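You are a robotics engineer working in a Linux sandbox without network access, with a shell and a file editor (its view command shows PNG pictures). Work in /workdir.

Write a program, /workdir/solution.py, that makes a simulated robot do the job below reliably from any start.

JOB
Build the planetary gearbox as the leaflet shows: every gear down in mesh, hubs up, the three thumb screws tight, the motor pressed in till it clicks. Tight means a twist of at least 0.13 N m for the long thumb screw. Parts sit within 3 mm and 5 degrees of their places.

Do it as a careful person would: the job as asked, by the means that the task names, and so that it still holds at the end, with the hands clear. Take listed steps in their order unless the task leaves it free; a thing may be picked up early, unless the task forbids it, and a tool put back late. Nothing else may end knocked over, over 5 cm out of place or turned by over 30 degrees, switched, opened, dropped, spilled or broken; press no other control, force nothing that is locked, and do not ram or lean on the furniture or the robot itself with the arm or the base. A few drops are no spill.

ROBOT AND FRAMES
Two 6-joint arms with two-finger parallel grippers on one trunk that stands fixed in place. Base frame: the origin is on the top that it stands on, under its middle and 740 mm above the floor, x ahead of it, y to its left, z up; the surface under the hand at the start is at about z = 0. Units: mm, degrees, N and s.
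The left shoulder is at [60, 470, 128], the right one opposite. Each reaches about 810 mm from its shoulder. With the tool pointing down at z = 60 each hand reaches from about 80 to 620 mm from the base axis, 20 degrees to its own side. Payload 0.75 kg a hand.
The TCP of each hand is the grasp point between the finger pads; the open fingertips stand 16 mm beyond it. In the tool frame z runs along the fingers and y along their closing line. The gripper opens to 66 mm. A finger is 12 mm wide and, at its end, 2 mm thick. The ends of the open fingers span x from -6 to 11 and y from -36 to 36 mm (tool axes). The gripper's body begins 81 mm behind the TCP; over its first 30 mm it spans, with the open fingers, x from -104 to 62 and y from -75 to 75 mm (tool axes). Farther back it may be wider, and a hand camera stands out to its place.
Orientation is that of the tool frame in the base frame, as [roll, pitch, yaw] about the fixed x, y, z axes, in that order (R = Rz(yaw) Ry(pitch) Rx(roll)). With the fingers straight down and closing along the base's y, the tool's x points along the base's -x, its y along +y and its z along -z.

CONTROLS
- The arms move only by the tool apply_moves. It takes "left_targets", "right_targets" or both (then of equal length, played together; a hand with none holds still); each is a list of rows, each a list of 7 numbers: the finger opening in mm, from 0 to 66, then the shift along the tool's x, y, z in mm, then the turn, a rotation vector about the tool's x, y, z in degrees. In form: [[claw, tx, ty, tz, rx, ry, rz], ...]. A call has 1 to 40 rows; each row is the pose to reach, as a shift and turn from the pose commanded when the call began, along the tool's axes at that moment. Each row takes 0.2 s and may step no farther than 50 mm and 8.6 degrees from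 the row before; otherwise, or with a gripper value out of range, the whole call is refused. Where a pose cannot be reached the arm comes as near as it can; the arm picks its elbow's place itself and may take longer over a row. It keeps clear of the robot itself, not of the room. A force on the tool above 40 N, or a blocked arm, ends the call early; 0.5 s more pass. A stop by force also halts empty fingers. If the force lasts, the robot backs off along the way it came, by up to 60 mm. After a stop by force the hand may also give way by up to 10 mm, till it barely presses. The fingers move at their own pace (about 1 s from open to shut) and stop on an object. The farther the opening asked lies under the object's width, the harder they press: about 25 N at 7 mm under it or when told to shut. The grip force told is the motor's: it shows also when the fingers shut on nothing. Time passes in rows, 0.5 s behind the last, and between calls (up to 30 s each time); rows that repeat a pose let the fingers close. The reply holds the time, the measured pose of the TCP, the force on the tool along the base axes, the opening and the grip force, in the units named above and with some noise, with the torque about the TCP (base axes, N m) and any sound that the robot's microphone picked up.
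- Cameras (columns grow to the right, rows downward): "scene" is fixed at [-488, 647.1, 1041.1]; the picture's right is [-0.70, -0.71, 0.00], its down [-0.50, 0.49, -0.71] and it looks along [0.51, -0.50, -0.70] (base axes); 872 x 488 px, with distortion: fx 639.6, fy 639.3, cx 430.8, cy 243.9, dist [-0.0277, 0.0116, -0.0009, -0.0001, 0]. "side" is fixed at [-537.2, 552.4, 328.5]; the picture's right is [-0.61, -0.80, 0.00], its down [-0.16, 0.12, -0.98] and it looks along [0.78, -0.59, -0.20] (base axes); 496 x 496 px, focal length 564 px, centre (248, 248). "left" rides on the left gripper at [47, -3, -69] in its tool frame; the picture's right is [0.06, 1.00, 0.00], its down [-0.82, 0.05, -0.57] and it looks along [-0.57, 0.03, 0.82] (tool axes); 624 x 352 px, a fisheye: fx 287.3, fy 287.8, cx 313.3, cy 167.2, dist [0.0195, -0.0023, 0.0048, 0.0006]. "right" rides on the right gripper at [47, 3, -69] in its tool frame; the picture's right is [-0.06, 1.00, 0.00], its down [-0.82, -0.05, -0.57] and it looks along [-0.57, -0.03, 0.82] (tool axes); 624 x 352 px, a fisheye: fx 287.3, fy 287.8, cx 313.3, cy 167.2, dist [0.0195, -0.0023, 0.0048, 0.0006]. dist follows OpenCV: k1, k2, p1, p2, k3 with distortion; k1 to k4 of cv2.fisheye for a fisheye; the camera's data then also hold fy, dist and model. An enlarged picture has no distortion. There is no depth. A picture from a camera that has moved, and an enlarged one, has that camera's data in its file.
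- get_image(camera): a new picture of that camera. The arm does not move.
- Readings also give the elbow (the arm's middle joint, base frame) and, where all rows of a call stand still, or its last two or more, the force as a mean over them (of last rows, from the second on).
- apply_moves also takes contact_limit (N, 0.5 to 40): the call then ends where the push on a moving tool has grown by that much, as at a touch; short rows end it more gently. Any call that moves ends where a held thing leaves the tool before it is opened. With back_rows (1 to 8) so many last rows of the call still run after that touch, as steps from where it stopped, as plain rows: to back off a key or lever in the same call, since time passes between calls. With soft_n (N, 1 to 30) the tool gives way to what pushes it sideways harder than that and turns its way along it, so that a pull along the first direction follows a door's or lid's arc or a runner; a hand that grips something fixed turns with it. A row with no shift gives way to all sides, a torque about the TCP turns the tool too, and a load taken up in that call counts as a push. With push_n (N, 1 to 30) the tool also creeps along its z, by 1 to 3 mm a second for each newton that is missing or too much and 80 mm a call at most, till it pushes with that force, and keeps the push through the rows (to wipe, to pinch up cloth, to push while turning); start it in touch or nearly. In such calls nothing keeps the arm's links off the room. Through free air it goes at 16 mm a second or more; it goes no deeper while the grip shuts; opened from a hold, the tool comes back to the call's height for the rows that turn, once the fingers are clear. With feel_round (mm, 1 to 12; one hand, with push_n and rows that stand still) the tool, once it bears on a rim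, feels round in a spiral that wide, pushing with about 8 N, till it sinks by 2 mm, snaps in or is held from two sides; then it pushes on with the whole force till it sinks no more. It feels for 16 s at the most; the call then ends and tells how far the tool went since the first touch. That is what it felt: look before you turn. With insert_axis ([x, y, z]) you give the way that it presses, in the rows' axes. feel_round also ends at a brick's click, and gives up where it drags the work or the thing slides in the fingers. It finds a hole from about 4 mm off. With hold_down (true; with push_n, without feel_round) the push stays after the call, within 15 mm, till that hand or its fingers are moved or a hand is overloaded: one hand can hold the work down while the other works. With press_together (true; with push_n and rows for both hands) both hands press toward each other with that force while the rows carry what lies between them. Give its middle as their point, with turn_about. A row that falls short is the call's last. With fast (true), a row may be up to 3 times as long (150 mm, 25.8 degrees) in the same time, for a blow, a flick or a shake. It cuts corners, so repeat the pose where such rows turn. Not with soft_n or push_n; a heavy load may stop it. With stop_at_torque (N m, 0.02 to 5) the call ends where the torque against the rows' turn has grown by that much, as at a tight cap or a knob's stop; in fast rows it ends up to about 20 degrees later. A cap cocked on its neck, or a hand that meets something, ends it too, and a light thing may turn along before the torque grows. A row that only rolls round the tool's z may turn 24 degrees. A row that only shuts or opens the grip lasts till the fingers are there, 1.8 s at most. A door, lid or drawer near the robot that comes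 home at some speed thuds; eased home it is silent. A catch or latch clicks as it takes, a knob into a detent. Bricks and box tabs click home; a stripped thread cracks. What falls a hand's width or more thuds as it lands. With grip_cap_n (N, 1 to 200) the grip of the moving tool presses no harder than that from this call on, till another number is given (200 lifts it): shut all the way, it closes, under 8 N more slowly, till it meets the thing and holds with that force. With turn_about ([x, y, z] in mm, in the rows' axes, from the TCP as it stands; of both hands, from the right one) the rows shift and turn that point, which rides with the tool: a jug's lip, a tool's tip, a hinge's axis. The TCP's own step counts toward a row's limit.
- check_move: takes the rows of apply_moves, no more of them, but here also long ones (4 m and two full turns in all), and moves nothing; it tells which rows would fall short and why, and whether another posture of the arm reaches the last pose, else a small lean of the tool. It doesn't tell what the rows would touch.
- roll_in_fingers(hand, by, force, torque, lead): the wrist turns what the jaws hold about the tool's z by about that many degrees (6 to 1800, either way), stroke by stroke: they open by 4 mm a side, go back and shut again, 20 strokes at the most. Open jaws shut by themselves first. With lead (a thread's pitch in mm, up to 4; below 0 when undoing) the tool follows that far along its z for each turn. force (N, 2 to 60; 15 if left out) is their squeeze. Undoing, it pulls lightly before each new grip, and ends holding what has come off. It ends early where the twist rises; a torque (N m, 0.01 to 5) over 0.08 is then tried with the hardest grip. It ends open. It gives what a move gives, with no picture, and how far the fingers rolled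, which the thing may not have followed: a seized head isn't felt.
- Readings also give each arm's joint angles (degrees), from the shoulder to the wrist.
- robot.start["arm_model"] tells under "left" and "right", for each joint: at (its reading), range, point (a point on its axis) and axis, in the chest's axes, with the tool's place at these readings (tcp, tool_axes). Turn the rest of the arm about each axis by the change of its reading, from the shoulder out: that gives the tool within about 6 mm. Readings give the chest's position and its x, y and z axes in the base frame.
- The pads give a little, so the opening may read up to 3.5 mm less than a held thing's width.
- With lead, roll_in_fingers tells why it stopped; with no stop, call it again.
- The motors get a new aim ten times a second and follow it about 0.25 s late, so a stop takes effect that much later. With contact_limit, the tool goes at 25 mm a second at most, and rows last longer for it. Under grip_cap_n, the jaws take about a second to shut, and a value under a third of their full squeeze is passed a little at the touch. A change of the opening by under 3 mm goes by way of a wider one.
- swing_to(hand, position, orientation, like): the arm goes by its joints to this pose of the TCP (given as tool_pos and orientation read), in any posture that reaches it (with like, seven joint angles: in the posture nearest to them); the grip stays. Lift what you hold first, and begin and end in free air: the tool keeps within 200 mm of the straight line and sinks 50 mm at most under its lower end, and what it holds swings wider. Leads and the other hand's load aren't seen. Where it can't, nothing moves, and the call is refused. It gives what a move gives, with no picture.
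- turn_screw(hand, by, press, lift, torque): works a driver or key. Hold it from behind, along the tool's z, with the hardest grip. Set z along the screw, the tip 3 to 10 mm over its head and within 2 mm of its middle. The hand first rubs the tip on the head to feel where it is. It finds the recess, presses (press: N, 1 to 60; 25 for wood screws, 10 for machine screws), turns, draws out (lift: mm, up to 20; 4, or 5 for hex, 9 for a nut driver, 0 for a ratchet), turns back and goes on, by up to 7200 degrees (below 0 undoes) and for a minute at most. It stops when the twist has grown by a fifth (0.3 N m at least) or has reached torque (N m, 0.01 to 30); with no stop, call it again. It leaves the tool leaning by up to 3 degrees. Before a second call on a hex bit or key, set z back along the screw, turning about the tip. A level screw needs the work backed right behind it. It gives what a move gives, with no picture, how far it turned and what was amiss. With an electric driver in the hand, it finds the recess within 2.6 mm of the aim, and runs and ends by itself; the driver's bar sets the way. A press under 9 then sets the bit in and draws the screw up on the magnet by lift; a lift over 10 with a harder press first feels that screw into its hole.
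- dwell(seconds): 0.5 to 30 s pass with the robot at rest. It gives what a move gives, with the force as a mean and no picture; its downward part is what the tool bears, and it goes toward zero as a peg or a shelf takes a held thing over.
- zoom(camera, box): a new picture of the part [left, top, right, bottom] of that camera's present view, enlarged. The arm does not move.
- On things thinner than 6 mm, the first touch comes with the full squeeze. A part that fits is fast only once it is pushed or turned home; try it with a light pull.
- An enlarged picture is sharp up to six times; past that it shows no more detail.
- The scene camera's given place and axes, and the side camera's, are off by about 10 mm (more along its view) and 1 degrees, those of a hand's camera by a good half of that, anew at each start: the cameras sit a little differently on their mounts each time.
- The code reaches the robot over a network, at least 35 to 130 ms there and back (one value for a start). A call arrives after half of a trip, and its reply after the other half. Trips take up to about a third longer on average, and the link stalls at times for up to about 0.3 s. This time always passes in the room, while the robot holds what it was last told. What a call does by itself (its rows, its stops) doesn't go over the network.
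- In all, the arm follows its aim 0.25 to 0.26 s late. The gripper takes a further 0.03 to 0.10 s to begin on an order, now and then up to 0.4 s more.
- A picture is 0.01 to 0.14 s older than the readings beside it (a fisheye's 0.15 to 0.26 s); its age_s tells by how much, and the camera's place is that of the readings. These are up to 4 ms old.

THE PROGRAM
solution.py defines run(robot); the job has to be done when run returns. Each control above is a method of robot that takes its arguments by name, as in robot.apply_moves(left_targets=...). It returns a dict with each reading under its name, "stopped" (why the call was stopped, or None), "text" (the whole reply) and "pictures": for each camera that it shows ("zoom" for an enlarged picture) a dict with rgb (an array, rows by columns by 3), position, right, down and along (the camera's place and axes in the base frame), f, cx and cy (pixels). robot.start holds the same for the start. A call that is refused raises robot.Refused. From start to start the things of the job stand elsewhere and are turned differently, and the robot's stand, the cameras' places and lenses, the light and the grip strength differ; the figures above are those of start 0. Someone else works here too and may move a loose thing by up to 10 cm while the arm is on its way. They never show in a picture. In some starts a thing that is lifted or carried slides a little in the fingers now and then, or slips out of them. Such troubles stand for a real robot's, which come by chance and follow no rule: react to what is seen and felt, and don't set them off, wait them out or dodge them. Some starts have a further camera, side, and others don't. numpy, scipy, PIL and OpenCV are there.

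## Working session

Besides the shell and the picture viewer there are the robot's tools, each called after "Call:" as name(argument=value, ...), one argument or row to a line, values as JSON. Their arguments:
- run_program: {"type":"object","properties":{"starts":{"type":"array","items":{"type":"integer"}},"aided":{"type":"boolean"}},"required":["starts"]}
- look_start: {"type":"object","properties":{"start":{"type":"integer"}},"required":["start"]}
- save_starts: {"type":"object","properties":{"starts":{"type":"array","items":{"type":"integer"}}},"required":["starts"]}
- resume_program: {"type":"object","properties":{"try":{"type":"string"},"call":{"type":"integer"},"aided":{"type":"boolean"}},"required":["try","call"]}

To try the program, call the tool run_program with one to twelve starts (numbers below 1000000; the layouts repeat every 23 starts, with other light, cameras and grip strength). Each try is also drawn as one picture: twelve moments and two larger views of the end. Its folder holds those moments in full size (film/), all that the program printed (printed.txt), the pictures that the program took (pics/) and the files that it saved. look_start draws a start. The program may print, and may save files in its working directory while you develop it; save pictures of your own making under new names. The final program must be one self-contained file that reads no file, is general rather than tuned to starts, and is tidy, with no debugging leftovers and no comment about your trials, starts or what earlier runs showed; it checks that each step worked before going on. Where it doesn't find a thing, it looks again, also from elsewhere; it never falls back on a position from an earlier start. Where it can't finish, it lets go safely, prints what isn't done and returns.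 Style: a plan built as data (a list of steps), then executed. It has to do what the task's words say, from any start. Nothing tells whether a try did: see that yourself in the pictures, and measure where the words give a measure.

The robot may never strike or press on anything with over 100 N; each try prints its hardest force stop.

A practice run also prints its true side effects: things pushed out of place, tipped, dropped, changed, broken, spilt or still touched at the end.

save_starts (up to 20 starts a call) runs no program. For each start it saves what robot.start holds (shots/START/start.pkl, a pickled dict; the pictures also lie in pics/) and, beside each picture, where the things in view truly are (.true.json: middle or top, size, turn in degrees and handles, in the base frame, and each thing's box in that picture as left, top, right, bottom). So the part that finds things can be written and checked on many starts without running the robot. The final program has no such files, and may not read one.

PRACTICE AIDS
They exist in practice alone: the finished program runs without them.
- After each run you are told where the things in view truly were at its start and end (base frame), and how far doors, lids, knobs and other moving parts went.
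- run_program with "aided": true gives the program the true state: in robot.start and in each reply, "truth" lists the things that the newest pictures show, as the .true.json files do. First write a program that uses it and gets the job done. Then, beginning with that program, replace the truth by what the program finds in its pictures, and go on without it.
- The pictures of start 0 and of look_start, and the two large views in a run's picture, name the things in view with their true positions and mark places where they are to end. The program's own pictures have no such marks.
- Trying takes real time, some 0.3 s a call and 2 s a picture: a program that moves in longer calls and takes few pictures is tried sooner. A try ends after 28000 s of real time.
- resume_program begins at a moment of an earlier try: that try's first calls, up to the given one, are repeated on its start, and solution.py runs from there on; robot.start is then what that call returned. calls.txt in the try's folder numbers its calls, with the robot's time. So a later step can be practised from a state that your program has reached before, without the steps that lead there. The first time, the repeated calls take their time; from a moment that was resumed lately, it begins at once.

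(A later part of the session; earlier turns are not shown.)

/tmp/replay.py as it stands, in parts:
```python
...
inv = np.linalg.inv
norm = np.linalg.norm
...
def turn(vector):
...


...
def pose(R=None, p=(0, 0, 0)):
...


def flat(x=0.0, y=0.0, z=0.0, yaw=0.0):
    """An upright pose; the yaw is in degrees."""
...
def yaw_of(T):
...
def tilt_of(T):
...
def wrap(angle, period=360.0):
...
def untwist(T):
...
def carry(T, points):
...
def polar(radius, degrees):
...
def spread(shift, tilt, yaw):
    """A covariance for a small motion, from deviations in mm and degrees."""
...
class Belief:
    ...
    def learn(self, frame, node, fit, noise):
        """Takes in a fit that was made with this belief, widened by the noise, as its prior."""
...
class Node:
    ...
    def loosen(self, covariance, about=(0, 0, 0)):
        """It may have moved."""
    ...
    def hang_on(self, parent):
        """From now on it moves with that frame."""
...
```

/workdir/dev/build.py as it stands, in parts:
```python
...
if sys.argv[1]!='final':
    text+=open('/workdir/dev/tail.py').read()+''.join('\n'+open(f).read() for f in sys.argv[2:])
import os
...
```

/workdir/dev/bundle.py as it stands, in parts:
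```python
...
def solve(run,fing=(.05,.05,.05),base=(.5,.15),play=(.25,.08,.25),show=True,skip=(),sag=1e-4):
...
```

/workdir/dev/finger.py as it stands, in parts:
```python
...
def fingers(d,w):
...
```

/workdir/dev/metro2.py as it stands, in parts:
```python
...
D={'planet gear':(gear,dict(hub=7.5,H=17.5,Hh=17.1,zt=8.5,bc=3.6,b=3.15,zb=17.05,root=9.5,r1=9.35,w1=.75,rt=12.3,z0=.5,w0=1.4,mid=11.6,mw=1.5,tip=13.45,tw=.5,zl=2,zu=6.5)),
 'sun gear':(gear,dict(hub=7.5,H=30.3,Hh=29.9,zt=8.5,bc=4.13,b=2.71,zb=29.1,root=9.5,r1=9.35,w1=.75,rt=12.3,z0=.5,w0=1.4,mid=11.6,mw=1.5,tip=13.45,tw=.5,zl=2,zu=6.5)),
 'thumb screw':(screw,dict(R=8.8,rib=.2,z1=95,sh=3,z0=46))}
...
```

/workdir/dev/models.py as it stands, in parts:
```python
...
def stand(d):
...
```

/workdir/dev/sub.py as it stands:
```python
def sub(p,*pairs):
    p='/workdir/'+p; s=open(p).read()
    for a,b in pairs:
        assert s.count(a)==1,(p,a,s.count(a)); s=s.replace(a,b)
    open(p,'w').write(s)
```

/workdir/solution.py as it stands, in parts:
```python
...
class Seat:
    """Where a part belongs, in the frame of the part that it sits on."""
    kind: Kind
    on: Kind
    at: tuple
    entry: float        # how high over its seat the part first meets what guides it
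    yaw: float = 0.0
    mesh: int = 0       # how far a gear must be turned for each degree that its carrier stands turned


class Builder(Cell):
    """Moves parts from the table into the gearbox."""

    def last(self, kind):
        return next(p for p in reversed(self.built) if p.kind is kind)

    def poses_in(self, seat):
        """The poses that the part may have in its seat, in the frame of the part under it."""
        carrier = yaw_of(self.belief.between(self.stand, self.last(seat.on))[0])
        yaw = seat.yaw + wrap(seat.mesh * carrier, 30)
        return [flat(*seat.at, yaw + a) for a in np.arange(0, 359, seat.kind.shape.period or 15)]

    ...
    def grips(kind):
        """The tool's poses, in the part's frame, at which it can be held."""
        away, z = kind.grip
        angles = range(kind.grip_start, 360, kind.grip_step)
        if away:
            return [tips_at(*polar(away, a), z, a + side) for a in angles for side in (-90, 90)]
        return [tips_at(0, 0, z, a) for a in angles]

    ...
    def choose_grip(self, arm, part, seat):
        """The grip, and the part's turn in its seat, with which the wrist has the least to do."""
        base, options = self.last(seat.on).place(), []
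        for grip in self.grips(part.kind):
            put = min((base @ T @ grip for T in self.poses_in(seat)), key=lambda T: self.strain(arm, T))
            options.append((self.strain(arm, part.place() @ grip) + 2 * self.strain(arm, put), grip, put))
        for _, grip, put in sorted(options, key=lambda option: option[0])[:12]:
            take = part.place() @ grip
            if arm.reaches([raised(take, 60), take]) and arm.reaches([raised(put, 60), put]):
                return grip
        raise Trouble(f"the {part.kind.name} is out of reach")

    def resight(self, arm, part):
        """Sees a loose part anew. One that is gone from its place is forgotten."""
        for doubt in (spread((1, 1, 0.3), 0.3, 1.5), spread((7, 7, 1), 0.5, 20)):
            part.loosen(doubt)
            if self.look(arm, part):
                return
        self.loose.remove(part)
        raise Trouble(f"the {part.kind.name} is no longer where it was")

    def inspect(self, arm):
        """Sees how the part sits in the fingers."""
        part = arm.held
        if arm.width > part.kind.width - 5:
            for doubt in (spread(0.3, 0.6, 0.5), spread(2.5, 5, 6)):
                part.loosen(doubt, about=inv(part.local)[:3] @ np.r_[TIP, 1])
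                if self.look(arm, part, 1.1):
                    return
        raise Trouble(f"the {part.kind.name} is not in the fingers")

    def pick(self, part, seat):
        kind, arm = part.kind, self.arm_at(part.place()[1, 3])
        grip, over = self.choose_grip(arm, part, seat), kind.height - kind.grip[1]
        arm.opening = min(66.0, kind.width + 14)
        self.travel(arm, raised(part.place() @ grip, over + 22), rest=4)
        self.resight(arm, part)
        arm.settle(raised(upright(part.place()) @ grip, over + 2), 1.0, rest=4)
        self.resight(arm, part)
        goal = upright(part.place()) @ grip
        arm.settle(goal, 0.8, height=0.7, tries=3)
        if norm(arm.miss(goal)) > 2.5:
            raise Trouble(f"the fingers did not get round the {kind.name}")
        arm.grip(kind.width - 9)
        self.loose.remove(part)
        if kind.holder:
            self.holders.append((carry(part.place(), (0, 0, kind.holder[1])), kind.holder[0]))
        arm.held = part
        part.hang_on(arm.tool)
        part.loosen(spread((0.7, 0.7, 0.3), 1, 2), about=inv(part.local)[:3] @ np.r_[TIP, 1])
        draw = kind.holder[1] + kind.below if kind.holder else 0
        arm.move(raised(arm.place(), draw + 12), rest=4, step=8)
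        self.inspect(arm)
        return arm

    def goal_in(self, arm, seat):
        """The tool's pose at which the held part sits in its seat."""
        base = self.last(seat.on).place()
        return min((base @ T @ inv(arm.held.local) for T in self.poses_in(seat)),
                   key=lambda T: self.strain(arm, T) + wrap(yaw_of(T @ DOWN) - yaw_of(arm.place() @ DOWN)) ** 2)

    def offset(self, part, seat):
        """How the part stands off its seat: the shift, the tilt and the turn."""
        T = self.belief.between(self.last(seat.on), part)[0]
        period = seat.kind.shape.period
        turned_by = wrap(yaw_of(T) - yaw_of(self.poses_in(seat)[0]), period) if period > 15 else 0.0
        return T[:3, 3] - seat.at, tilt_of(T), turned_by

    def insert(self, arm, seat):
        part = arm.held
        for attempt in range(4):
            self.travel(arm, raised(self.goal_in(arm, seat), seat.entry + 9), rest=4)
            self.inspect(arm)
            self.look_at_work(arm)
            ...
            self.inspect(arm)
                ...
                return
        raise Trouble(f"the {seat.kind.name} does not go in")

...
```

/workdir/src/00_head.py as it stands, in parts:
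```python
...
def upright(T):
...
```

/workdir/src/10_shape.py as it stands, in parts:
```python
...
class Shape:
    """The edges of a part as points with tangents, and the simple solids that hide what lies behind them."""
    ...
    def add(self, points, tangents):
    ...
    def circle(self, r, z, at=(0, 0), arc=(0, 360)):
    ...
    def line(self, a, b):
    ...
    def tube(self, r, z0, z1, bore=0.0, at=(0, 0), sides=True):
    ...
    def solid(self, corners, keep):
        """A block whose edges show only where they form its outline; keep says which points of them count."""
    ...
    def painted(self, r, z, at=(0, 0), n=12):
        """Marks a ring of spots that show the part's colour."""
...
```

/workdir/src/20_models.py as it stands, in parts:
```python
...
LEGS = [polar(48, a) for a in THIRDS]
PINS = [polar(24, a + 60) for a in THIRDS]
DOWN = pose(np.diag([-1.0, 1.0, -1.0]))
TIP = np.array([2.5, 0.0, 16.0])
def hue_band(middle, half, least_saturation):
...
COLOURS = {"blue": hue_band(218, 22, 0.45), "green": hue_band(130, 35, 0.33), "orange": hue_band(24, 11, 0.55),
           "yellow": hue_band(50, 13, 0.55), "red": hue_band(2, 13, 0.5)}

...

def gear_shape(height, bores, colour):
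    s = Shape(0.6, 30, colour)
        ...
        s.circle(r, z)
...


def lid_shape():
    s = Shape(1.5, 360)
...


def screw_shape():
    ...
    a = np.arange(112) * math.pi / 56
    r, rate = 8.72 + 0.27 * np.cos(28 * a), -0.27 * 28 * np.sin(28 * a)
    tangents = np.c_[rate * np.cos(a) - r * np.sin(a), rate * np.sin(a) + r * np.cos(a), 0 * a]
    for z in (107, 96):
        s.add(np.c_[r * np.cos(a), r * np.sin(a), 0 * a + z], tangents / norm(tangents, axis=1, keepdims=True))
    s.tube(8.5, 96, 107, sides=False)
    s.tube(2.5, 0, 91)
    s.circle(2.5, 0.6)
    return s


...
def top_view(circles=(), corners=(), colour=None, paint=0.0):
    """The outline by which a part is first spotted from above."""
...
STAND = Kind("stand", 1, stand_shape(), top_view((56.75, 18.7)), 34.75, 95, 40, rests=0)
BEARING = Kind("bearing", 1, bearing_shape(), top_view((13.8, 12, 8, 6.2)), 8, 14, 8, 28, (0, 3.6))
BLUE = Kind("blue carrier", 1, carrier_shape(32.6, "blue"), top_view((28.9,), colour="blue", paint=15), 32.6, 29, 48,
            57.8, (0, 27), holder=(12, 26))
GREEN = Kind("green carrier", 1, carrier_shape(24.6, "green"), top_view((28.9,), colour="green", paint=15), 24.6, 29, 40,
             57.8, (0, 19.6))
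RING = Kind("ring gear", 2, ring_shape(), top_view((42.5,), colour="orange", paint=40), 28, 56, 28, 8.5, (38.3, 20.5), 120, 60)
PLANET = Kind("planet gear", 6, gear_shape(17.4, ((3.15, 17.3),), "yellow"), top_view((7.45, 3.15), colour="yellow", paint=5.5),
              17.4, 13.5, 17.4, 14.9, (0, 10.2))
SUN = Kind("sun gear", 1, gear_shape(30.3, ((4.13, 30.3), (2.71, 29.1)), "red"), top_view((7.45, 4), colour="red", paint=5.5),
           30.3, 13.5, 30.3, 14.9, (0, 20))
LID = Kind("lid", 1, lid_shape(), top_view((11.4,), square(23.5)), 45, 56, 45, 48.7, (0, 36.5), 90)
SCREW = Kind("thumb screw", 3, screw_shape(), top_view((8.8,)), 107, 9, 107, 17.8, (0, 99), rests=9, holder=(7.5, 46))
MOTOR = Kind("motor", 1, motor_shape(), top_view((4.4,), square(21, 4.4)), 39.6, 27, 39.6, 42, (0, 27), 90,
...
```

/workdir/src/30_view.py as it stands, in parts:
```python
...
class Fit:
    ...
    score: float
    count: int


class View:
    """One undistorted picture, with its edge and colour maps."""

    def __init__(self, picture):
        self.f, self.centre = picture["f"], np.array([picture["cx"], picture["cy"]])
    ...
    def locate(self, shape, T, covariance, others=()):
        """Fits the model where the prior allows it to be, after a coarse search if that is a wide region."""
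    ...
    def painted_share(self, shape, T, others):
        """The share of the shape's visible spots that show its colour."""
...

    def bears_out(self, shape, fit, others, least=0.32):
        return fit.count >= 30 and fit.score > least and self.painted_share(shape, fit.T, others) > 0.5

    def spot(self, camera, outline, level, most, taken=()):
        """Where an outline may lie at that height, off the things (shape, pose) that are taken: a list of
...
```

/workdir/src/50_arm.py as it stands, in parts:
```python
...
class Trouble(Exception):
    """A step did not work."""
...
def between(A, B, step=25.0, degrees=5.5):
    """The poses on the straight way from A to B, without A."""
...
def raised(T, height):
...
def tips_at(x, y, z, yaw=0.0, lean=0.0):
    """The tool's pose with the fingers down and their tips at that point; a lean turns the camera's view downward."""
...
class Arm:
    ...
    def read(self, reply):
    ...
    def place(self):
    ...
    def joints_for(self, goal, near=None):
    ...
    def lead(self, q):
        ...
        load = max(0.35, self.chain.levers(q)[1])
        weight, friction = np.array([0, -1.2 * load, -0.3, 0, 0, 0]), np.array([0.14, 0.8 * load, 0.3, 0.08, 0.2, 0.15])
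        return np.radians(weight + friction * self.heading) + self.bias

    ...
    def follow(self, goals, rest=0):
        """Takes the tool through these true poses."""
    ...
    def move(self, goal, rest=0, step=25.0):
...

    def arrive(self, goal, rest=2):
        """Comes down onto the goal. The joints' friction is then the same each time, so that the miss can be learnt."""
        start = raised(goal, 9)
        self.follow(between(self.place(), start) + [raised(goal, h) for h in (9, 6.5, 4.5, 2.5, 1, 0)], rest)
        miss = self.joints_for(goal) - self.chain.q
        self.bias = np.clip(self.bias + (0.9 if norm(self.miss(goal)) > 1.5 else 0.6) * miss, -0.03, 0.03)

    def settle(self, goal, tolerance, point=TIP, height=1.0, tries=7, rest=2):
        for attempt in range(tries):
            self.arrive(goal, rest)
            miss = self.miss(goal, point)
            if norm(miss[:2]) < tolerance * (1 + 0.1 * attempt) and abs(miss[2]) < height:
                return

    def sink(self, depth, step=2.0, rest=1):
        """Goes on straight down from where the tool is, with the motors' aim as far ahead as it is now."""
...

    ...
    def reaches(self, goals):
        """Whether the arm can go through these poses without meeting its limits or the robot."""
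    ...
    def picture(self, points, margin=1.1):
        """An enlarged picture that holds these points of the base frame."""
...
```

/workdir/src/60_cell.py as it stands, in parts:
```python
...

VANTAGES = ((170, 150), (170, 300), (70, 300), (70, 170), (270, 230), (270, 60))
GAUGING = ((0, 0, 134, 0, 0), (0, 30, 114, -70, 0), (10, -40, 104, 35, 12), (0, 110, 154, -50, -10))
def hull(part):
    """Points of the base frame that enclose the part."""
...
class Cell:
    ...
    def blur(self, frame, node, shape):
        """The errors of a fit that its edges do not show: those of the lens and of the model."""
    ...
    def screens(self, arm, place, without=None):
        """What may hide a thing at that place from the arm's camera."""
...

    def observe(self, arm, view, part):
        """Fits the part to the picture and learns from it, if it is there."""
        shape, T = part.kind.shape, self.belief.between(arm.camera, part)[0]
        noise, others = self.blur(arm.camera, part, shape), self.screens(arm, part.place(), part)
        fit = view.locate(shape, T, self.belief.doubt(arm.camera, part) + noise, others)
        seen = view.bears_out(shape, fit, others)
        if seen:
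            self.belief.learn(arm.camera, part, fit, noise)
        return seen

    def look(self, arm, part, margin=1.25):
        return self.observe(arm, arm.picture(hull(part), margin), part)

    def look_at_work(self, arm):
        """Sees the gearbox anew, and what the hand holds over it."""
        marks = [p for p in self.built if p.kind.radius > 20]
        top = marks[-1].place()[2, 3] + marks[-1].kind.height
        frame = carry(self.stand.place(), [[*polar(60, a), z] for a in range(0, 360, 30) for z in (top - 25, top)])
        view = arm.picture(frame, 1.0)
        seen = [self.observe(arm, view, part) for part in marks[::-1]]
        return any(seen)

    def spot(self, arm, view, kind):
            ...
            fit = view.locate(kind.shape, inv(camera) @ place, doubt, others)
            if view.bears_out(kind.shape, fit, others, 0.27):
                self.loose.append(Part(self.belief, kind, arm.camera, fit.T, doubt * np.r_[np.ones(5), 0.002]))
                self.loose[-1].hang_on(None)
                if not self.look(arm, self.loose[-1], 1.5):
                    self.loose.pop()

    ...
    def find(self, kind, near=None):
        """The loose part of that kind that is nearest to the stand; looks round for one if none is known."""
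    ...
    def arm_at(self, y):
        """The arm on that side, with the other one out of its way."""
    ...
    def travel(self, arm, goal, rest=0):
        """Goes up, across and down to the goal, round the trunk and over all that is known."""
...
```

View /workdir/view/m1.png

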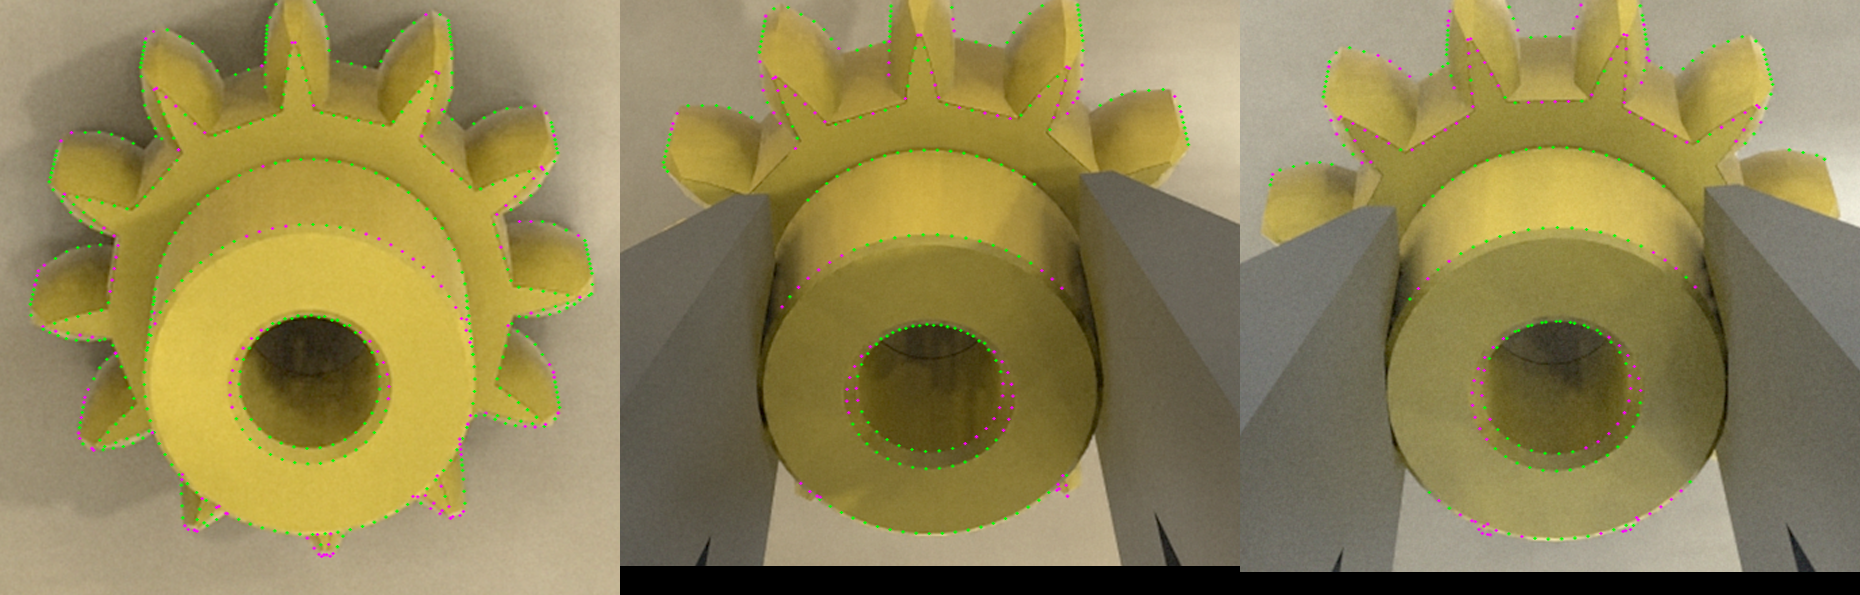

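```bash
cd /workdir && cat > /tmp/more_models.py <<'E'
def screw(d):
    s=Shape(.6,360/28)
    a=np.arange(112)*math.pi/56+math.pi/112
    for z,R in ((107,d['R']),(d['z1'],d['R1'])):
        r,rate=R+d['rib']*np.cos(28*a),-d['rib']*28*np.sin(28*a)
        t=np.c_[rate*np.cos(a)-r*np.sin(a),rate*np.sin(a)+r*np.cos(a),0*a]
        s.add(np.c_[r*np.cos(a),r*np.sin(a),0*a+z],t/norm(t,axis=1,keepdims=True))
    s.tube(d['R']-.3,d['z1'],107,sides=False); s.tube(d['sh'],47,90)
    s.circle(d['tr'],d['tz']); s.circle(d['tb'],d['tz'])
    return s
D['thumb screw']=(screw,dict(R=8.75,R1=8.75,rib=.2,z1=95,sh=3,tr=7.5,tb=5,tz=45))
E
FAR=300 python3 dev/metro2.py "thumb screw" R
```

```text
R=8.75 R1=8.73 rib=0.27 z1=95.34 sh=2.90 tr=7.29 tb=4.53 tz=45.14
[('1:56', 0.55, 1.004), ('1:57', 0.55, 1.004), ('7:51', 0.36, 1.004), ('7:56', 0.32, 1.005), ('0:55', 0.47, 1.003), ('0:60', 0.53, 1.009)]
```

View /workdir/view/m1.png

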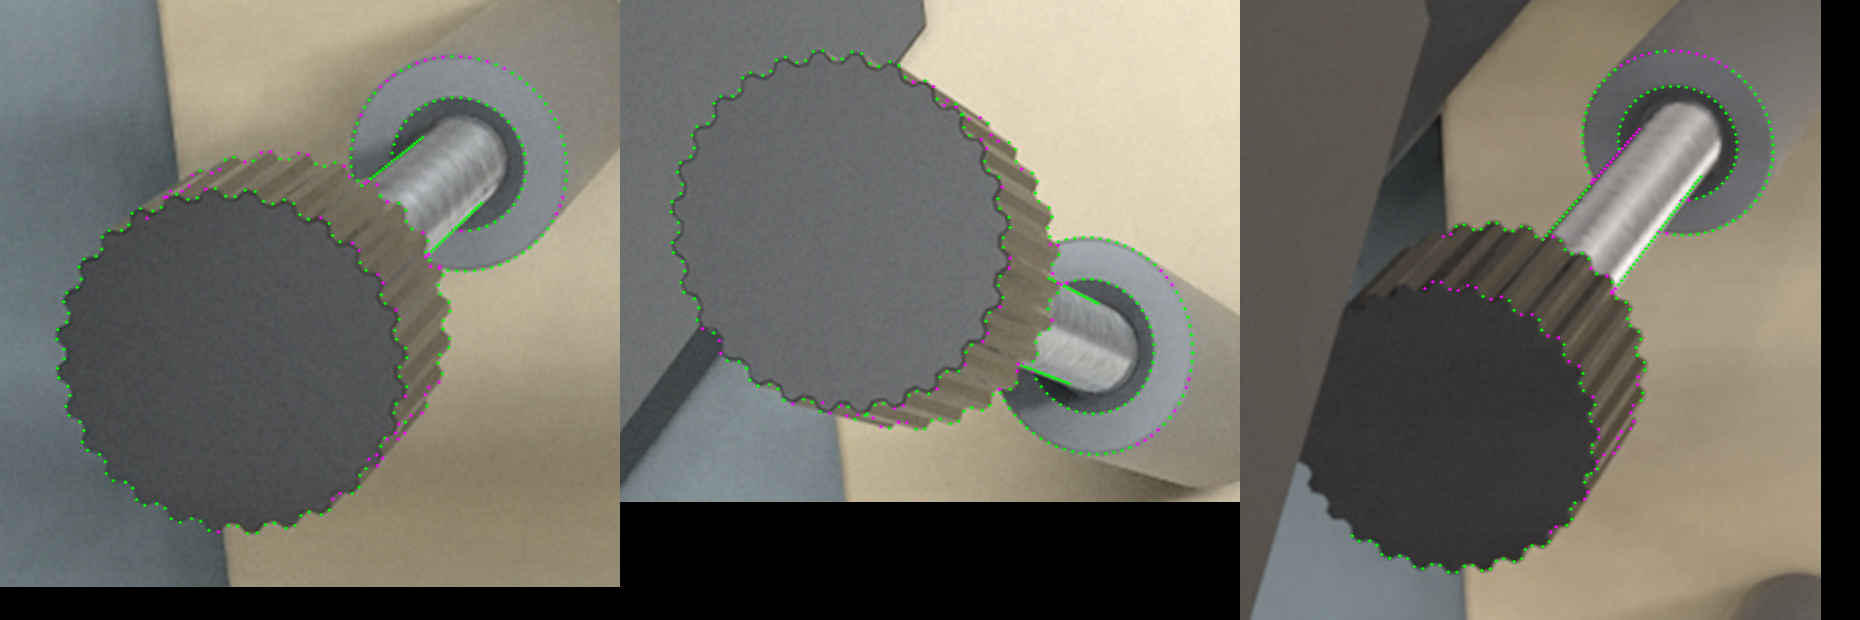

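```bash
cd /workdir && python3 - <<'E'
import sys,re; sys.path.insert(0,'/workdir/dev')
from sub import sub
s=open('src/20_models.py').read()
a=s.index('def gear_shape'); b=s.index('def lid_shape')
s=s[:a]+'''def gear_shape(height, mouth, bore, colour):
    s = Shape(0.6, 30, colour)
    for r, z in ((7.5, height - 0.5), (7.5, 8.53), (mouth, height), (bore, height + 0.9 * (bore - mouth) - 0.2)):
        s.circle(r, z)
    s.tube(7.5, 8.53, height - 0.5, bore=bore)
    s.tube(9.6, 0.5, 8.53, sides=False)
    s.painted(5.8, height)
    s.painted(8.6, 8.6)
    tooth = [[r, side * w, z] for r, w in ((9, 1.56), (11.83, 1.38), (13.6, 0.44)) for side in (-1, 1) for z in (1.85, 6.83)]
    for a in range(0, 360, 30):
        ridge = carry(flat(yaw=a), [[9.7, -0.8, 8.53], [13.2, 0, 8.53], [9.7, 0.8, 8.53]])
        for start, end in zip(ridge, [*ridge[1:], carry(flat(yaw=30), ridge[0])]):
            s.line(start, end)
        s.circle(9.6, 0.5, arc=(a + 9, a + 21))
        s.solid(np.vstack([carry(flat(yaw=a), tooth), ridge]), lambda p: norm(p[:2]) > 10 and p[2] < 7.9)
    return s


'''+s[b:]
open('src/20_models.py','w').write(s)
sub('src/20_models.py',
("r, rate = 8.72 + 0.27","r, rate = 8.76 + 0.27"),
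("for z in (107, 96):","for z in (107, 95.3):"),
("""    s.tube(8.5, 96, 107, sides=False)
    s.tube(2.5, 0, 91)
    s.circle(2.5, 0.6)
""","""    s.tube(8.5, 95.3, 107, sides=False)
    s.tube(2.9, 0.6, 90)
    s.spacing = 0.25
    s.circle(2.9, 0.6)
"""),
("""gear_shape(17.4, ((3.15, 17.3),), "yellow"), top_view((7.45, 3.15), colour="yellow", paint=5.5),
              17.4, 13.5, 17.4, 14.9, (0, 10.2))""","""gear_shape(17.5, 3.6, 3.2, "yellow"), top_view((7.45, 3.15), colour="yellow", paint=5.5),
              17.5, 13.6, 17.5, 15, (0, 10.8))"""),
("""gear_shape(30.3, ((4.13, 30.3), (2.71, 29.1)), "red"), top_view((7.45, 4), colour="red", paint=5.5),
           30.3, 13.5, 30.3, 14.9, (0, 20))""","""gear_shape(30.3, 4.18, 2.71, "red"), top_view((7.45, 4), colour="red", paint=5.5),
           30.3, 13.6, 30.3, 15, (0, 20))"""),
("8, 14, 8, 28, (0, 3.6))","8, 14, 8, 28, (0, 4.4))"),
("17.8, (0, 99), rests=9, holder=(7.5, 46))","17.8, (0, 95), rests=9, holder=(7.3, 45))"),
('"yellow": hue_band(50, 13, 0.55)','"yellow": hue_band(51, 14, 0.5)'),
)
sub('src/30_view.py',
("""    def bears_out(self, shape, fit, others, least=0.32):
        return fit.count >= 30 and fit.score > least and self.painted_share(shape, fit.T, others) > 0.5

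""",""),
("""    count: int


class View""","""    count: int

    def beats(self, least):
        return self.count >= 30 and self.score > least


class View"""))
sub('src/50_arm.py',
("""np.array([0, -1.2 * load, -0.3, 0, 0, 0]), np.array([0.14, 0.8 * load, 0.3, 0.08, 0.2, 0.15])""",
 """np.array([0, -1.15 * load, -0.38, 0, 0, 0]), np.array([0.1, 0.85 * load, 0.23, 0.2, 0.15, 0.08])"""),
('''    def arrive(self, goal, rest=2):
        """Comes down onto the goal. The joints' friction is then the same each time, so that the miss can be learnt."""
        start = raised(goal, 9)
        self.follow(between(self.place(), start) + [raised(goal, h) for h in (9, 6.5, 4.5, 2.5, 1, 0)], rest)
        miss = self.joints_for(goal) - self.chain.q
        self.bias = np.clip(self.bias + (0.9 if norm(self.miss(goal)) > 1.5 else 0.6) * miss, -0.03, 0.03)

    def settle(self, goal, tolerance, point=TIP, height=1.0, tries=7, rest=2):
        for attempt in range(tries):
            self.arrive(goal, rest)
            miss = self.miss(goal, point)
            if norm(miss[:2]) < tolerance * (1 + 0.1 * attempt) and abs(miss[2]) < height:
                return
''','''    def arrive(self, goal, point, rest):
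        """Brings that point of the tool straight down onto its goal. A slight swivel about it keeps all joints
        sliding, so that their friction is the same each time and the miss can be learnt."""
        spot = carry(goal, point)
        outward = (spot - self.chain.points[0]) * (1, 1, 0)
        start = pose(turn(outward / norm(outward) * math.radians(1.3)), spot + (0, 0, 12)) @ pose(p=-spot) @ goal
        self.follow([*between(self.place(), start), start, *between(start, goal, 4.5)], rest)
        miss = self.joints_for(goal) - self.chain.q
        self.bias = np.clip(self.bias + np.interp(norm(self.miss(goal)), (1.5, 4), (0.35, 0.9)) * miss, -0.04, 0.04)

    def settle(self, goal, tolerance, point=TIP, height=1.5, tries=12, rest=2):
        """Arrives again and again till the miss is small, asking a little less each time."""
        for attempt in range(tries):
            self.arrive(goal, point, rest)
            miss = self.miss(goal, point) / (1 + 0.12 * attempt)
            if norm(miss[:2]) < tolerance and abs(miss[2]) < height:
                return
'''),
("""    def sink(self, depth, step=2.0, rest=1):""","""    def sink(self, depth, step=3.0, rest=1):"""))
sub('src/60_cell.py',
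("VANTAGES = ((170, 150), (170, 300), (70, 300), (70, 170), (270, 230), (270, 60))",
 "VANTAGES = ((170, 150), (190, 310), (70, 350), (70, 190), (150, 370), (30, 260), (110, 100), (270, 230), (270, 60))"),
('''    def observe(self, arm, view, part):
        """Fits the part to the picture and learns from it, if it is there."""
        shape, T = part.kind.shape, self.belief.between(arm.camera, part)[0]
        noise, others = self.blur(arm.camera, part, shape), self.screens(arm, part.place(), part)
        fit = view.locate(shape, T, self.belief.doubt(arm.camera, part) + noise, others)
        seen = view.bears_out(shape, fit, others)
        if seen:
            self.belief.learn(arm.camera, part, fit, noise)
        return seen

    def look(self, arm, part, margin=1.25):
        return self.observe(arm, arm.picture(hull(part), margin), part)
''','''    def observe(self, arm, view, part, least=0.33):
        """Fits the part to the picture and learns from it, if it is there. A surprise is put down to the part's moving."""
        shape, others = part.kind.shape, self.screens(arm, part.place(), part)
        T, noise = self.belief.between(arm.camera, part)[0], self.blur(arm.camera, part, shape)
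        doubt = self.belief.doubt(arm.camera, part) + noise
        fit = view.locate(shape, T, doubt, others)
        if not fit.beats(least):
            return False
        change = untwist(inv(T) @ fit.T)
        if change @ np.linalg.solve(doubt, change) > 4.5 ** 2:
            part.loosen(np.diag(change ** 2))
            fit = view.fit(shape, T, doubt + np.diag(change ** 2), others, fit.T)
        self.belief.learn(arm.camera, part, fit, noise)
        return True

    def look(self, arm, part, margin=1.25, least=0.33):
        return self.observe(arm, arm.picture(hull(part), margin), part, least)
'''),
('''        marks = [p for p in self.built if p.kind.radius > 20]
        top = marks[-1].place()[2, 3] + marks[-1].kind.height
        frame = carry(self.stand.place(), [[*polar(60, a), z] for a in range(0, 360, 30) for z in (top - 25, top)])
        view = arm.picture(frame, 1.0)
        seen = [self.observe(arm, view, part) for part in marks[::-1]]
        return any(seen)
''','''        covers = [p for p in self.built if p.kind in (BLUE, GREEN, LID)]
        marks = [p for p in self.built if p.kind in (STAND, RING) or p in covers[-1:]]
        for part in marks[1:]:
            part.loosen(spread(0.07, 0.1, 2 if part.kind in (BLUE, GREEN) else 0.15))
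        top = marks[-1].place()[2, 3] + marks[-1].kind.height
        frame = carry(self.stand.place(), [[*polar(60, a), z] for a in range(0, 360, 30) for z in (top - 25, top)])
        view = arm.picture(frame, 1.0)
        seen = [self.observe(arm, view, part) for part in marks[::-1]]
        return any(seen)
'''),
("""            if view.bears_out(kind.shape, fit, others, 0.27):""","""            if fit.beats(0.25) and view.painted_share(kind.shape, fit.T, others) > 0.4:"""),
("if not self.look(arm, self.loose[-1], 1.5):","if not self.look(arm, self.loose[-1], 1.5, 0.4):"),
)
E
cat > src/70_build.py <<'E'

# ---------------------------------------------------------------- picking up and putting in

@dataclass
class Seat:
    """Where a part belongs, in the frame of the part that it sits on."""
    kind: Kind
    on: Kind
    at: tuple
    gates: tuple        # how high over its seat the part is when it meets each thing that guides it
    yaw: float = 0.0
    mesh: int = 0       # how far a gear must be turned for each degree that its carrier stands turned
    slack: float = 1.5  # how high over its seat it may be let go


class Builder(Cell):
    """Moves parts from the table into the gearbox."""

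    def last(self, kind):
        return next(p for p in reversed(self.built) if p.kind is kind)

    def poses_in(self, seat):
        """The poses that the part may have in its seat, in the frame of the part under it."""
        carrier = yaw_of(self.belief.between(self.stand, self.last(seat.on))[0])
        yaw = seat.yaw + wrap(seat.mesh * carrier, 30)
        return [flat(*seat.at, yaw + a) for a in np.arange(0, 359, seat.kind.shape.period or 15)]

    @staticmethod
    def grips(kind):
        """The tool's poses, in the part's frame, at which it can be held."""
        away, z = kind.grip
        angles = range(kind.grip_start, 360, kind.grip_step)
        if away:
            return [tips_at(*polar(away, a), z, a + side) for a in angles for side in (-90, 90)]
        return [tips_at(0, 0, z, a) for a in angles]

    @staticmethod
    def strain(arm, T):
        return wrap(yaw_of(T @ DOWN) + 10 * arm.sign) ** 2

    def choose_grip(self, arm, part, seat):
        """The grip, and the part's turn in its seat, with which the wrist has the least to do."""
        base, options = self.last(seat.on).place(), []
        for grip in self.grips(part.kind):
            put = min((base @ T @ grip for T in self.poses_in(seat)), key=lambda T: self.strain(arm, T))
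            options.append((self.strain(arm, part.place() @ grip) + 2 * self.strain(arm, put), grip, put))
        for _, grip, put in sorted(options, key=lambda option: option[0])[:12]:
            take = part.place() @ grip
            if arm.reaches([raised(take, 60), take]) and arm.reaches([raised(put, seat.gates[0] + 25), put]):
                return grip
        raise Trouble(f"the {part.kind.name} is out of reach")

    def resight(self, arm, part):
        """Sees a loose part anew. One that is gone from its place is forgotten."""
        for doubt in (spread((1, 1, 0.3), 0.3, 1.5), spread((7, 7, 1), 0.5, 20)):
            part.loosen(doubt)
            if self.look(arm, part):
                return
        self.loose.remove(part)
        raise Trouble(f"the {part.kind.name} is no longer where it was")

    def inspect(self, arm):
        """Sees how the part sits in the fingers."""
        part = arm.held
        if arm.width > part.kind.width - 5:
            for doubt in (spread(0.3, 0.6, 0.5), spread(2.5, 5, 6)):
                part.loosen(doubt, about=inv(part.local)[:3] @ np.r_[TIP, 1])
                if self.look(arm, part, 1.1):
                    return
        raise Trouble(f"the {part.kind.name} is not in the fingers")

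    def pick(self, part, seat):
        kind, arm = part.kind, self.arm_at(part.place()[1, 3])
        grip, over = self.choose_grip(arm, part, seat), kind.height - kind.grip[1]
        arm.opening = min(66.0, kind.width + 14)
        self.travel(arm, raised(part.place() @ grip, over + 22), rest=4)
        self.resight(arm, part)
        arm.settle(raised(upright(part.place()) @ grip, over + 2), 1.2, rest=4)
        self.resight(arm, part)
        goal = raised(upright(part.place()) @ grip, 0.4)
        arm.settle(goal, 0.8, height=0.6, tries=6)
        if norm(arm.miss(goal)) > 2.5:
            raise Trouble(f"the fingers did not get round the {kind.name}")
        arm.grip(kind.width - 9)
        self.loose.remove(part)
        if kind.holder:
            self.holders.append((carry(part.place(), (0, 0, kind.holder[1])), kind.holder[0]))
        arm.held = part
        part.hang_on(arm.tool)
        part.loosen(spread((0.7, 0.7, 0.3), 1, 2), about=inv(part.local)[:3] @ np.r_[TIP, 1])
        draw = kind.holder[1] + kind.below if kind.holder else 0
        arm.move(raised(arm.place(), draw + 12), rest=4, step=8)
        self.inspect(arm)
        return arm

    def goal_in(self, arm, seat):
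        """The tool's pose at which the held part sits in its seat."""
        base = self.last(seat.on).place()
        return min((base @ T @ inv(arm.held.local) for T in self.poses_in(seat)),
                   key=lambda T: self.strain(arm, T) + wrap(yaw_of(T @ DOWN) - yaw_of(arm.place() @ DOWN)) ** 2)

    def offset(self, part, seat):
        """How the part stands off its seat: the shift, the tilt and the turn."""
        T = self.belief.between(self.last(seat.on), part)[0]
        period = seat.kind.shape.period
        turned_by = wrap(yaw_of(T) - yaw_of(self.poses_in(seat)[0]), period) if period > 15 else 0.0
        return T[:3, 3] - seat.at, tilt_of(T), turned_by

    def gap(self, part, seat):
        return self.offset(part, seat)[0][2]

    def lower(self, arm, seat):
        """Lowers the held part past one guide after the other, as long as it goes."""
        for depth in [gate - 7 for gate in seat.gates if gate > 12] + [-2.5]:
            arm.sink(self.gap(arm.held, seat) - depth, rest=4 if depth < 0 else 1)
            if depth > 0 and self.gap(arm.held, seat) > depth + 4:
                return

    def insert(self, arm, seat):
        part = arm.held
        for attempt in range(4):
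            self.travel(arm, raised(self.goal_in(arm, seat), seat.gates[0] + 9), rest=4)
            self.inspect(arm)
            self.look_at_work(arm)
            arm.settle(raised(self.goal_in(arm, seat), seat.gates[0] + 3), 0.45, part.local[:3, 3])
            self.lower(arm, seat)
            self.inspect(arm)
            self.look_at_work(arm)
            if self.gap(part, seat) < seat.slack:
                return
        raise Trouble(f"the {seat.kind.name} does not go in")

    def release(self, arm, seat):
        part = arm.held
        part.hang_on(self.last(seat.on))
        arm.held = None
        self.built.append(part)
        arm.grip(part.kind.width + 8)
        arm.move(raised(arm.place(), part.kind.height - part.kind.grip[1] + 14), rest=4, step=6)
        part.loosen(spread(0.7, 1, 1))
        self.look_at_work(arm)
        return part

    def fit_part(self, seat):
        arm = self.pick(self.find(seat.kind), seat)
        self.insert(arm, seat)
        part = self.release(arm, seat)
        if part.kind.radius < 28:
            self.look(arm, part)
        self.offset(part, seat)
E
cat > src/80_plan.py <<'E'

# ---------------------------------------------------------------- the plan

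SCREW_SEATS = [Seat(SCREW, LID, (*leg, -49.8), (84.4, 53, 28), slack=6) for leg in LEGS]

PLAN = [
    ("the bearing into the stand", Builder.fit_part, Seat(BEARING, STAND, (0, 0, 36.7), (3.4,), slack=2.2)),
    ("the blue carrier into the bearing", Builder.fit_part, Seat(BLUE, STAND, (0, 0, 18.6), (26.3,), 60)),
    ("the lower ring gear onto the stand", Builder.fit_part, Seat(RING, STAND, (0, 0, 32.2), (3.2,))),
    *[(f"planet gear {n} onto the blue carrier", Builder.fit_part, Seat(PLANET, BLUE, (*pin, 32.8), (15.2,), 15, -3))
      for n, pin in enumerate(PINS, 1)],
    ("the green carrier between the planets", Builder.fit_part, Seat(GREEN, BLUE, (0, 0, 32.8), (8.8,), 0, 3)),
    ("the upper ring gear onto the lower", Builder.fit_part, Seat(RING, STAND, (0, 0, 57.1), (3.2,))),
    *[(f"planet gear {n} onto the green carrier", Builder.fit_part, Seat(PLANET, GREEN, (*pin, 24.8), (15.2,), 15, -3))
      for n, pin in enumerate(PINS, 4)],
    ("the sun gear between the planets", Builder.fit_part, Seat(SUN, GREEN, (0, 0, 24.8), (8.8,), 0, 3)),
    ("the lid onto the ring gears", Builder.fit_part, Seat(LID, STAND, (0, 0, 81.9), (4,))),
    *[(f"thumb screw {n} through the lid", Builder.fit_part, seat) for n, seat in enumerate(SCREW_SEATS, 1)],
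]
E
cat > /tmp/x_res.py <<'E'
RESUME="/workdir/runs/012_start1/state_13_401.pkl"
E
python3 dev/build.py dev dev/x_steps.py && time python3 dev/mock.py && python3 dev/build.py dev dev/x_steps.py /tmp/x_res.py
```

```text
/workdir/solution.py 1521 lines
all done
cpu 24
ok
/workdir/solution.py 1523 lines
real	0m20.315s
user	0m22.389s
sys	0m1.305s
```

Call:
resume_program(
  try="012_start1",
  call=401,
)

```text
start 1: the program ran to its end; ended at 767 s after 49 calls; force stops 0; side effects: none; picture: runs/015_start1/film.png
truly, at the start (base frame, mm): gearbox stand middle [164.0, 3.0, 20.0], turned -99.0 degrees; wide ball bearing middle [75.0, 140.0, 13.0], turned -90.0 degrees; blue planet carrier middle [95.0, 330.0, 33.0], turned -90.0 degrees; green planet carrier middle [95.0, 230.0, 29.0], turned -90.0 degrees; orange ring gear middle [230.0, 308.0, 23.0], turned -90.0 degrees; yellow planet gear middle [123.0, -132.0, 18.0], turned -90.0 degrees; yellow planet gear middle [123.0, -192.0, 18.0], turned -83.0 degrees; yellow planet gear middle [123.0, -252.0, 18.0], turned -76.0 degrees; orange ring gear middle [230.0, 172.0, 23.0], turned -90.0 degrees; yellow planet gear middle [63.0, -132.0, 18.0], turned -90.0 degrees; yellow planet gear middle [63.0, -192.0, 18.0], turned -83.0 degrees; yellow planet gear middle [63.0, -252.0, 18.0], turned -76.0 degrees; red sun gear middle [137.0, 140.0, 24.0], turned -90.0 degrees; grey gearbox lid middle [237.0, -168.0, 32.0], turned -90.0 degrees; long thumb screw middle [195.0, -348.0, 63.0], turned -90.0 degrees; long thumb screw middle [133.0, -348.0, 63.0], turned -90.0 degrees
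truly, at the end (base frame, mm): gearbox stand middle [164.0, 3.0, 20.0], turned -99.0 degrees; wide ball bearing middle [164.0, 3.0, 40.0], turned -84.0 degrees; blue planet carrier middle [164.0, 3.0, 42.0], turned -43.0 degrees; green planet carrier middle [164.0, 3.0, 71.0], turned -57.0 degrees; orange ring gear middle [171.0, 2.0, 70.0], turned -99.0 degrees; yellow planet gear middle [157.0, 26.0, 59.0], turned -89.0 degrees; yellow planet gear middle [187.0, -2.0, 59.0], turned -90.0 degrees; yellow planet gear middle [144.0, -10.0, 84.0], turned -64.0 degrees; orange ring gear middle [171.0, 2.0, 45.0], turned -99.0 degrees; yellow planet gear middle [147.0, -14.0, 59.0], turned -91.0 degrees; yellow planet gear middle [163.0, 27.0, 84.0], turned -91.0 degrees; yellow planet gear middle [185.0, -7.0, 84.0], turned -62.0 degrees; red sun gear middle [164.0, 3.0, 91.0], turned -83.0 degrees; grey gearbox lid middle [174.0, 2.0, 104.0], turned -99.0 degrees; long thumb screw middle [195.0, -348.0, 63.0], turned -90.0 degrees; long thumb screw middle [211.0, -4.0, 83.0], turned -99.0 degrees
thumb screw 2 through the lid        ~~~~~~~~~~~~~~~~^^^^^^^^^^^^^^^^^
  File "solution.py", line 1232, in choose_grip
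    raise Trouble(f"the {part.kind.name} is out of reach")
<run_path>.Trouble: the thumb screw is out of reach

cpu 7
```

```bash
cd /workdir && grep -v "fit ring\|fit stand" runs/015_start1/log.txt | cut -c1-190 | head -70
```

```text
[401 0s] ===== 13 thumb screw 1 through the lid
[404 712s]   travel right to [ 132.48 -345.39  141.1 ] yaw 15 miss [-0.83  0.62  1.63]
[405 712s]       fit thumb screw: 0.61 n292 paint 1.0 d [-0.87 -2.46 -3.04] [-0.74  0.4   0.15] chi 3.8 f1562 0.2s
[405 712s]   resight [ 132.59 -345.79   10.32] yaw 0.5 tilt [0.09 0.18]
[406 715s]   arrive   miss [ 0.7  -0.37  2.07] turn [ 0.3  -0.01  0.05] F [ 0.25 -0.2   2.37]
[407 717s]   arrive   miss [0.02 0.11 0.53] turn [ 0.13 -0.23  0.03] F [0.6  0.45 1.93]
[408 717s]       fit thumb screw: 0.61 n326 paint 1.0 d [-0.59 -0.58 -0.86] [-0.14  0.36  0.02] chi 1.8 f1292 0.2s
[408 717s]   resight [ 132.23 -346.23    9.86] yaw 0.5 tilt [-0.02  0.47]
[409 720s]   arrive   miss [0.87 0.65 0.47] turn [-0.01 -0.2  -0.28] F [ 0.31 -0.24  1.76]
[410 722s]   arrive   miss [0.01 0.13 0.7 ] turn [0.25 0.05 0.23] F [ 0.32 -0.24  2.34]
[411 724s]   arrive   miss [-0.1   0.71  0.3 ] turn [0.24 0.06 0.13] F [ 0.44 -0.01  2.58]
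[412 725s]   grip (8.8,) width 16.5 force 16.0 tips [ 132.32 -345.77  104.52] F [0.64 0.86 2.9 ]
[414 728s]       fit thumb screw: 0.56 n560 paint 1.0 d [-0.65  0.04 -0.35] [-0.32  0.25  0.04] chi 1.0 f1260 0.2s
[414 728s]   inspect width 16.5 tips in part [-0.41 -0.11 94.93] [  -3.34    0.05 -110.92] yaw -15.0 tilt [-0.17  0.74]
[415 734s]   travel right to [208.16  -1.29 220.4 ] yaw 7 miss [-0.9   1.43 -2.71]
[416 734s]       fit thumb screw: 0.51 n562 paint 1.0 d [-0.93 -0.26 -0.22] [-0.17  0.6   0.  ] chi 1.1 f1255 0.5s
[416 734s]   inspect width 16.5 tips in part [-0.44 -0.12 95.07] [  -4.3     0.04 -111.05] yaw -15.0 tilt [-0.33  1.32]
[417 734s]       fit lid: 0.74 n779 paint 1.0 d [-0.3   0.35 -0.13] [0.05 0.03 0.03] chi 0.6 f610 0.3s
[418 738s]   arrive   miss [-1.02  1.28 -2.44] turn [-0.07  0.02 -0.17] F [ 3.08 11.07  3.44]
[419 740s]   arrive   miss [-0.56 -0.19 -0.84] turn [-0.29  0.2  -0.16] F [ 3.68 10.72  3.76]
[420 741s]   arrive   miss [-0.45  0.17 -0.54] turn [-0.08  0.12 -0.15] F [ 3.14 10.88  3.36]
[421 743s]   arrive   miss [-0.16 -0.29 -1.05] turn [ 0.02  0.13 -0.16] F [ 3.69 10.92  3.29]
[421 743s]   offset thumb screw [-0.33 -0.34 86.35] tilt 0.1 turn 0.0
[422 745s]   sink 9.0 tips [207.82  -1.56 212.13] F [3.1 8.5 6.4]
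[422 745s]   offset thumb screw [ 0.18  0.51 84.9 ] tilt 0.7 turn 0.0
[423 745s]       fit thumb screw: 0.53 n564 paint 1.0 d [-0.31 -0.02 -0.1 ] [-0.02  0.22  0.04] chi 0.4 f1239 0.5s
[423 745s]   inspect width 16.5 tips in part [-0.48 -0.13 95.13] [  -4.6     0.1  -111.11] yaw -14.9 tilt [-0.35  1.53]
[424 745s]       fit lid: 0.72 n778 paint 1.0 d [0.59 0.41 0.15] [-0.28  0.12  0.02] chi 2.3 f572 0.1s
[424 745s]   offset thumb screw [-0.4  -0.07 84.5 ] tilt 0.9 turn 0.0
[425 747s]   travel right to [208.57  -0.85 220.56] yaw 7 miss [-0.46  0.51 -1.42]
[426 747s]       fit thumb screw: 0.51 n560 paint 1.0 d [0.98 0.15 0.1 ] [ 0.11 -0.62  0.03] chi 1.0 f1233 0.5s
[426 747s]   inspect width 16.5 tips in part [-0.46 -0.11 95.07] [  -3.6    -0.02 -111.07] yaw -14.9 tilt [-0.25  0.92]
[427 747s]       fit lid: 0.73 n793 paint 1.0 d [-0.53 -0.75 -0.26] [ 0.1  -0.04  0.05] chi 2.2 f602 0.1s
[428 750s]   arrive   miss [-0.13 -0.04  0.44] turn [-0.04  0.03  0.18] F [ 2.97 11.1   3.77]
[428 750s]   offset thumb screw [-0.24 -0.31 87.84] tilt 0.1 turn 0.0
[429 752s]   sink 10.4 tips [207.34  -0.49 203.73] F [3.1 9.8 2.3]
[429 752s]   offset thumb screw [-1.2   0.08 76.55] tilt 0.2 turn 0.0
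[429 752s]   offset thumb screw [-1.2   0.08 76.55] tilt 0.2 turn 0.0
[430 755s]   sink 30.5 tips [207.15  -1.05 174.44] F [2.4 8.1 1.3]
[430 755s]   offset thumb screw [-1.37 -0.32 47.25] tilt 0.1 turn 0.0
[430 755s]   offset thumb screw [-1.37 -0.32 47.25] tilt 0.1 turn 0.0
[431 758s]   sink 26.3 tips [207.39  -0.59 149.93] F [1.8 7.2 2.7]
[431 758s]   offset thumb screw [-1.07  0.41 22.75] tilt 0.0 turn 0.0
[431 758s]   offset thumb screw [-1.07  0.41 22.75] tilt 0.0 turn 0.0
[432 761s]   sink 25.2 tips [208.17  -1.84 126.26] F [2.34 6.48 2.65]
[433 761s]       fit thumb screw: 0.66 n106 paint 1.0 d [-2.08  0.21 -0.09] [ 0.09  1.3  -0.35] chi 2.2 f1249 0.2s
[433 761s]   inspect width 16.5 tips in part [-0.52 -0.15 95.14] [  -5.52    0.7  -111.09] yaw -15.3 tilt [-0.16  2.18]
[434 761s]       fit lid: 0.72 n728 paint 1.0 d [ 0.16 -0.41  0.04] [ 0.21 -0.   -0.16] chi 1.7 f379 0.1s
[434 761s]   offset thumb screw [-1.7   0.1  -1.22] tilt 0.9 turn 0.0
[435 763s]   grip (25.8,) width 25.5 force 0.0 tips [207.9   -1.5  126.35] F [1.84 4.71 0.43]
[437 765s]       fit lid: 0.73 n768 paint 1.0 d [ 0.07  0.1  -0.04] [ 0.09 -0.05 -0.03] chi 0.5 f380 0.1s
[438 765s]       fit thumb screw: 0.61 n172 paint 1.0 d [ 0.59 -0.26  0.  ] [-0.12 -0.29 -0.17] chi 0.8 f1360 0.3s
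[438 765s]   offset thumb screw [-1.2  -0.11 -1.2 ] tilt 0.6 turn 0.0
[438 765s] ===== 14 thumb screw 2 through the lid
[450 765s] Traceback (most recent call last):
  File "solution.py", line 1514, in run
    act(cell, what)
    ~~~^^^^^^^^^^^^
  File "solution.py", line 1326, in fit_part
    arm = self.pick(self.find(seat.kind), seat)
  File "solution.py", line 1255, in pick
    grip, over = self.choose_grip(arm, part, seat), kind.height - kind.grip[1]
                 ~~~~~~~~~~~~~~~~^^^^^^^^^^^^^^^^^
  File "solution.py", line 1232, in choose_grip
    raise Trouble(f"the {part.kind.name} is out of reach")
<run_path>.Trouble: the thumb screw is out of reach
```

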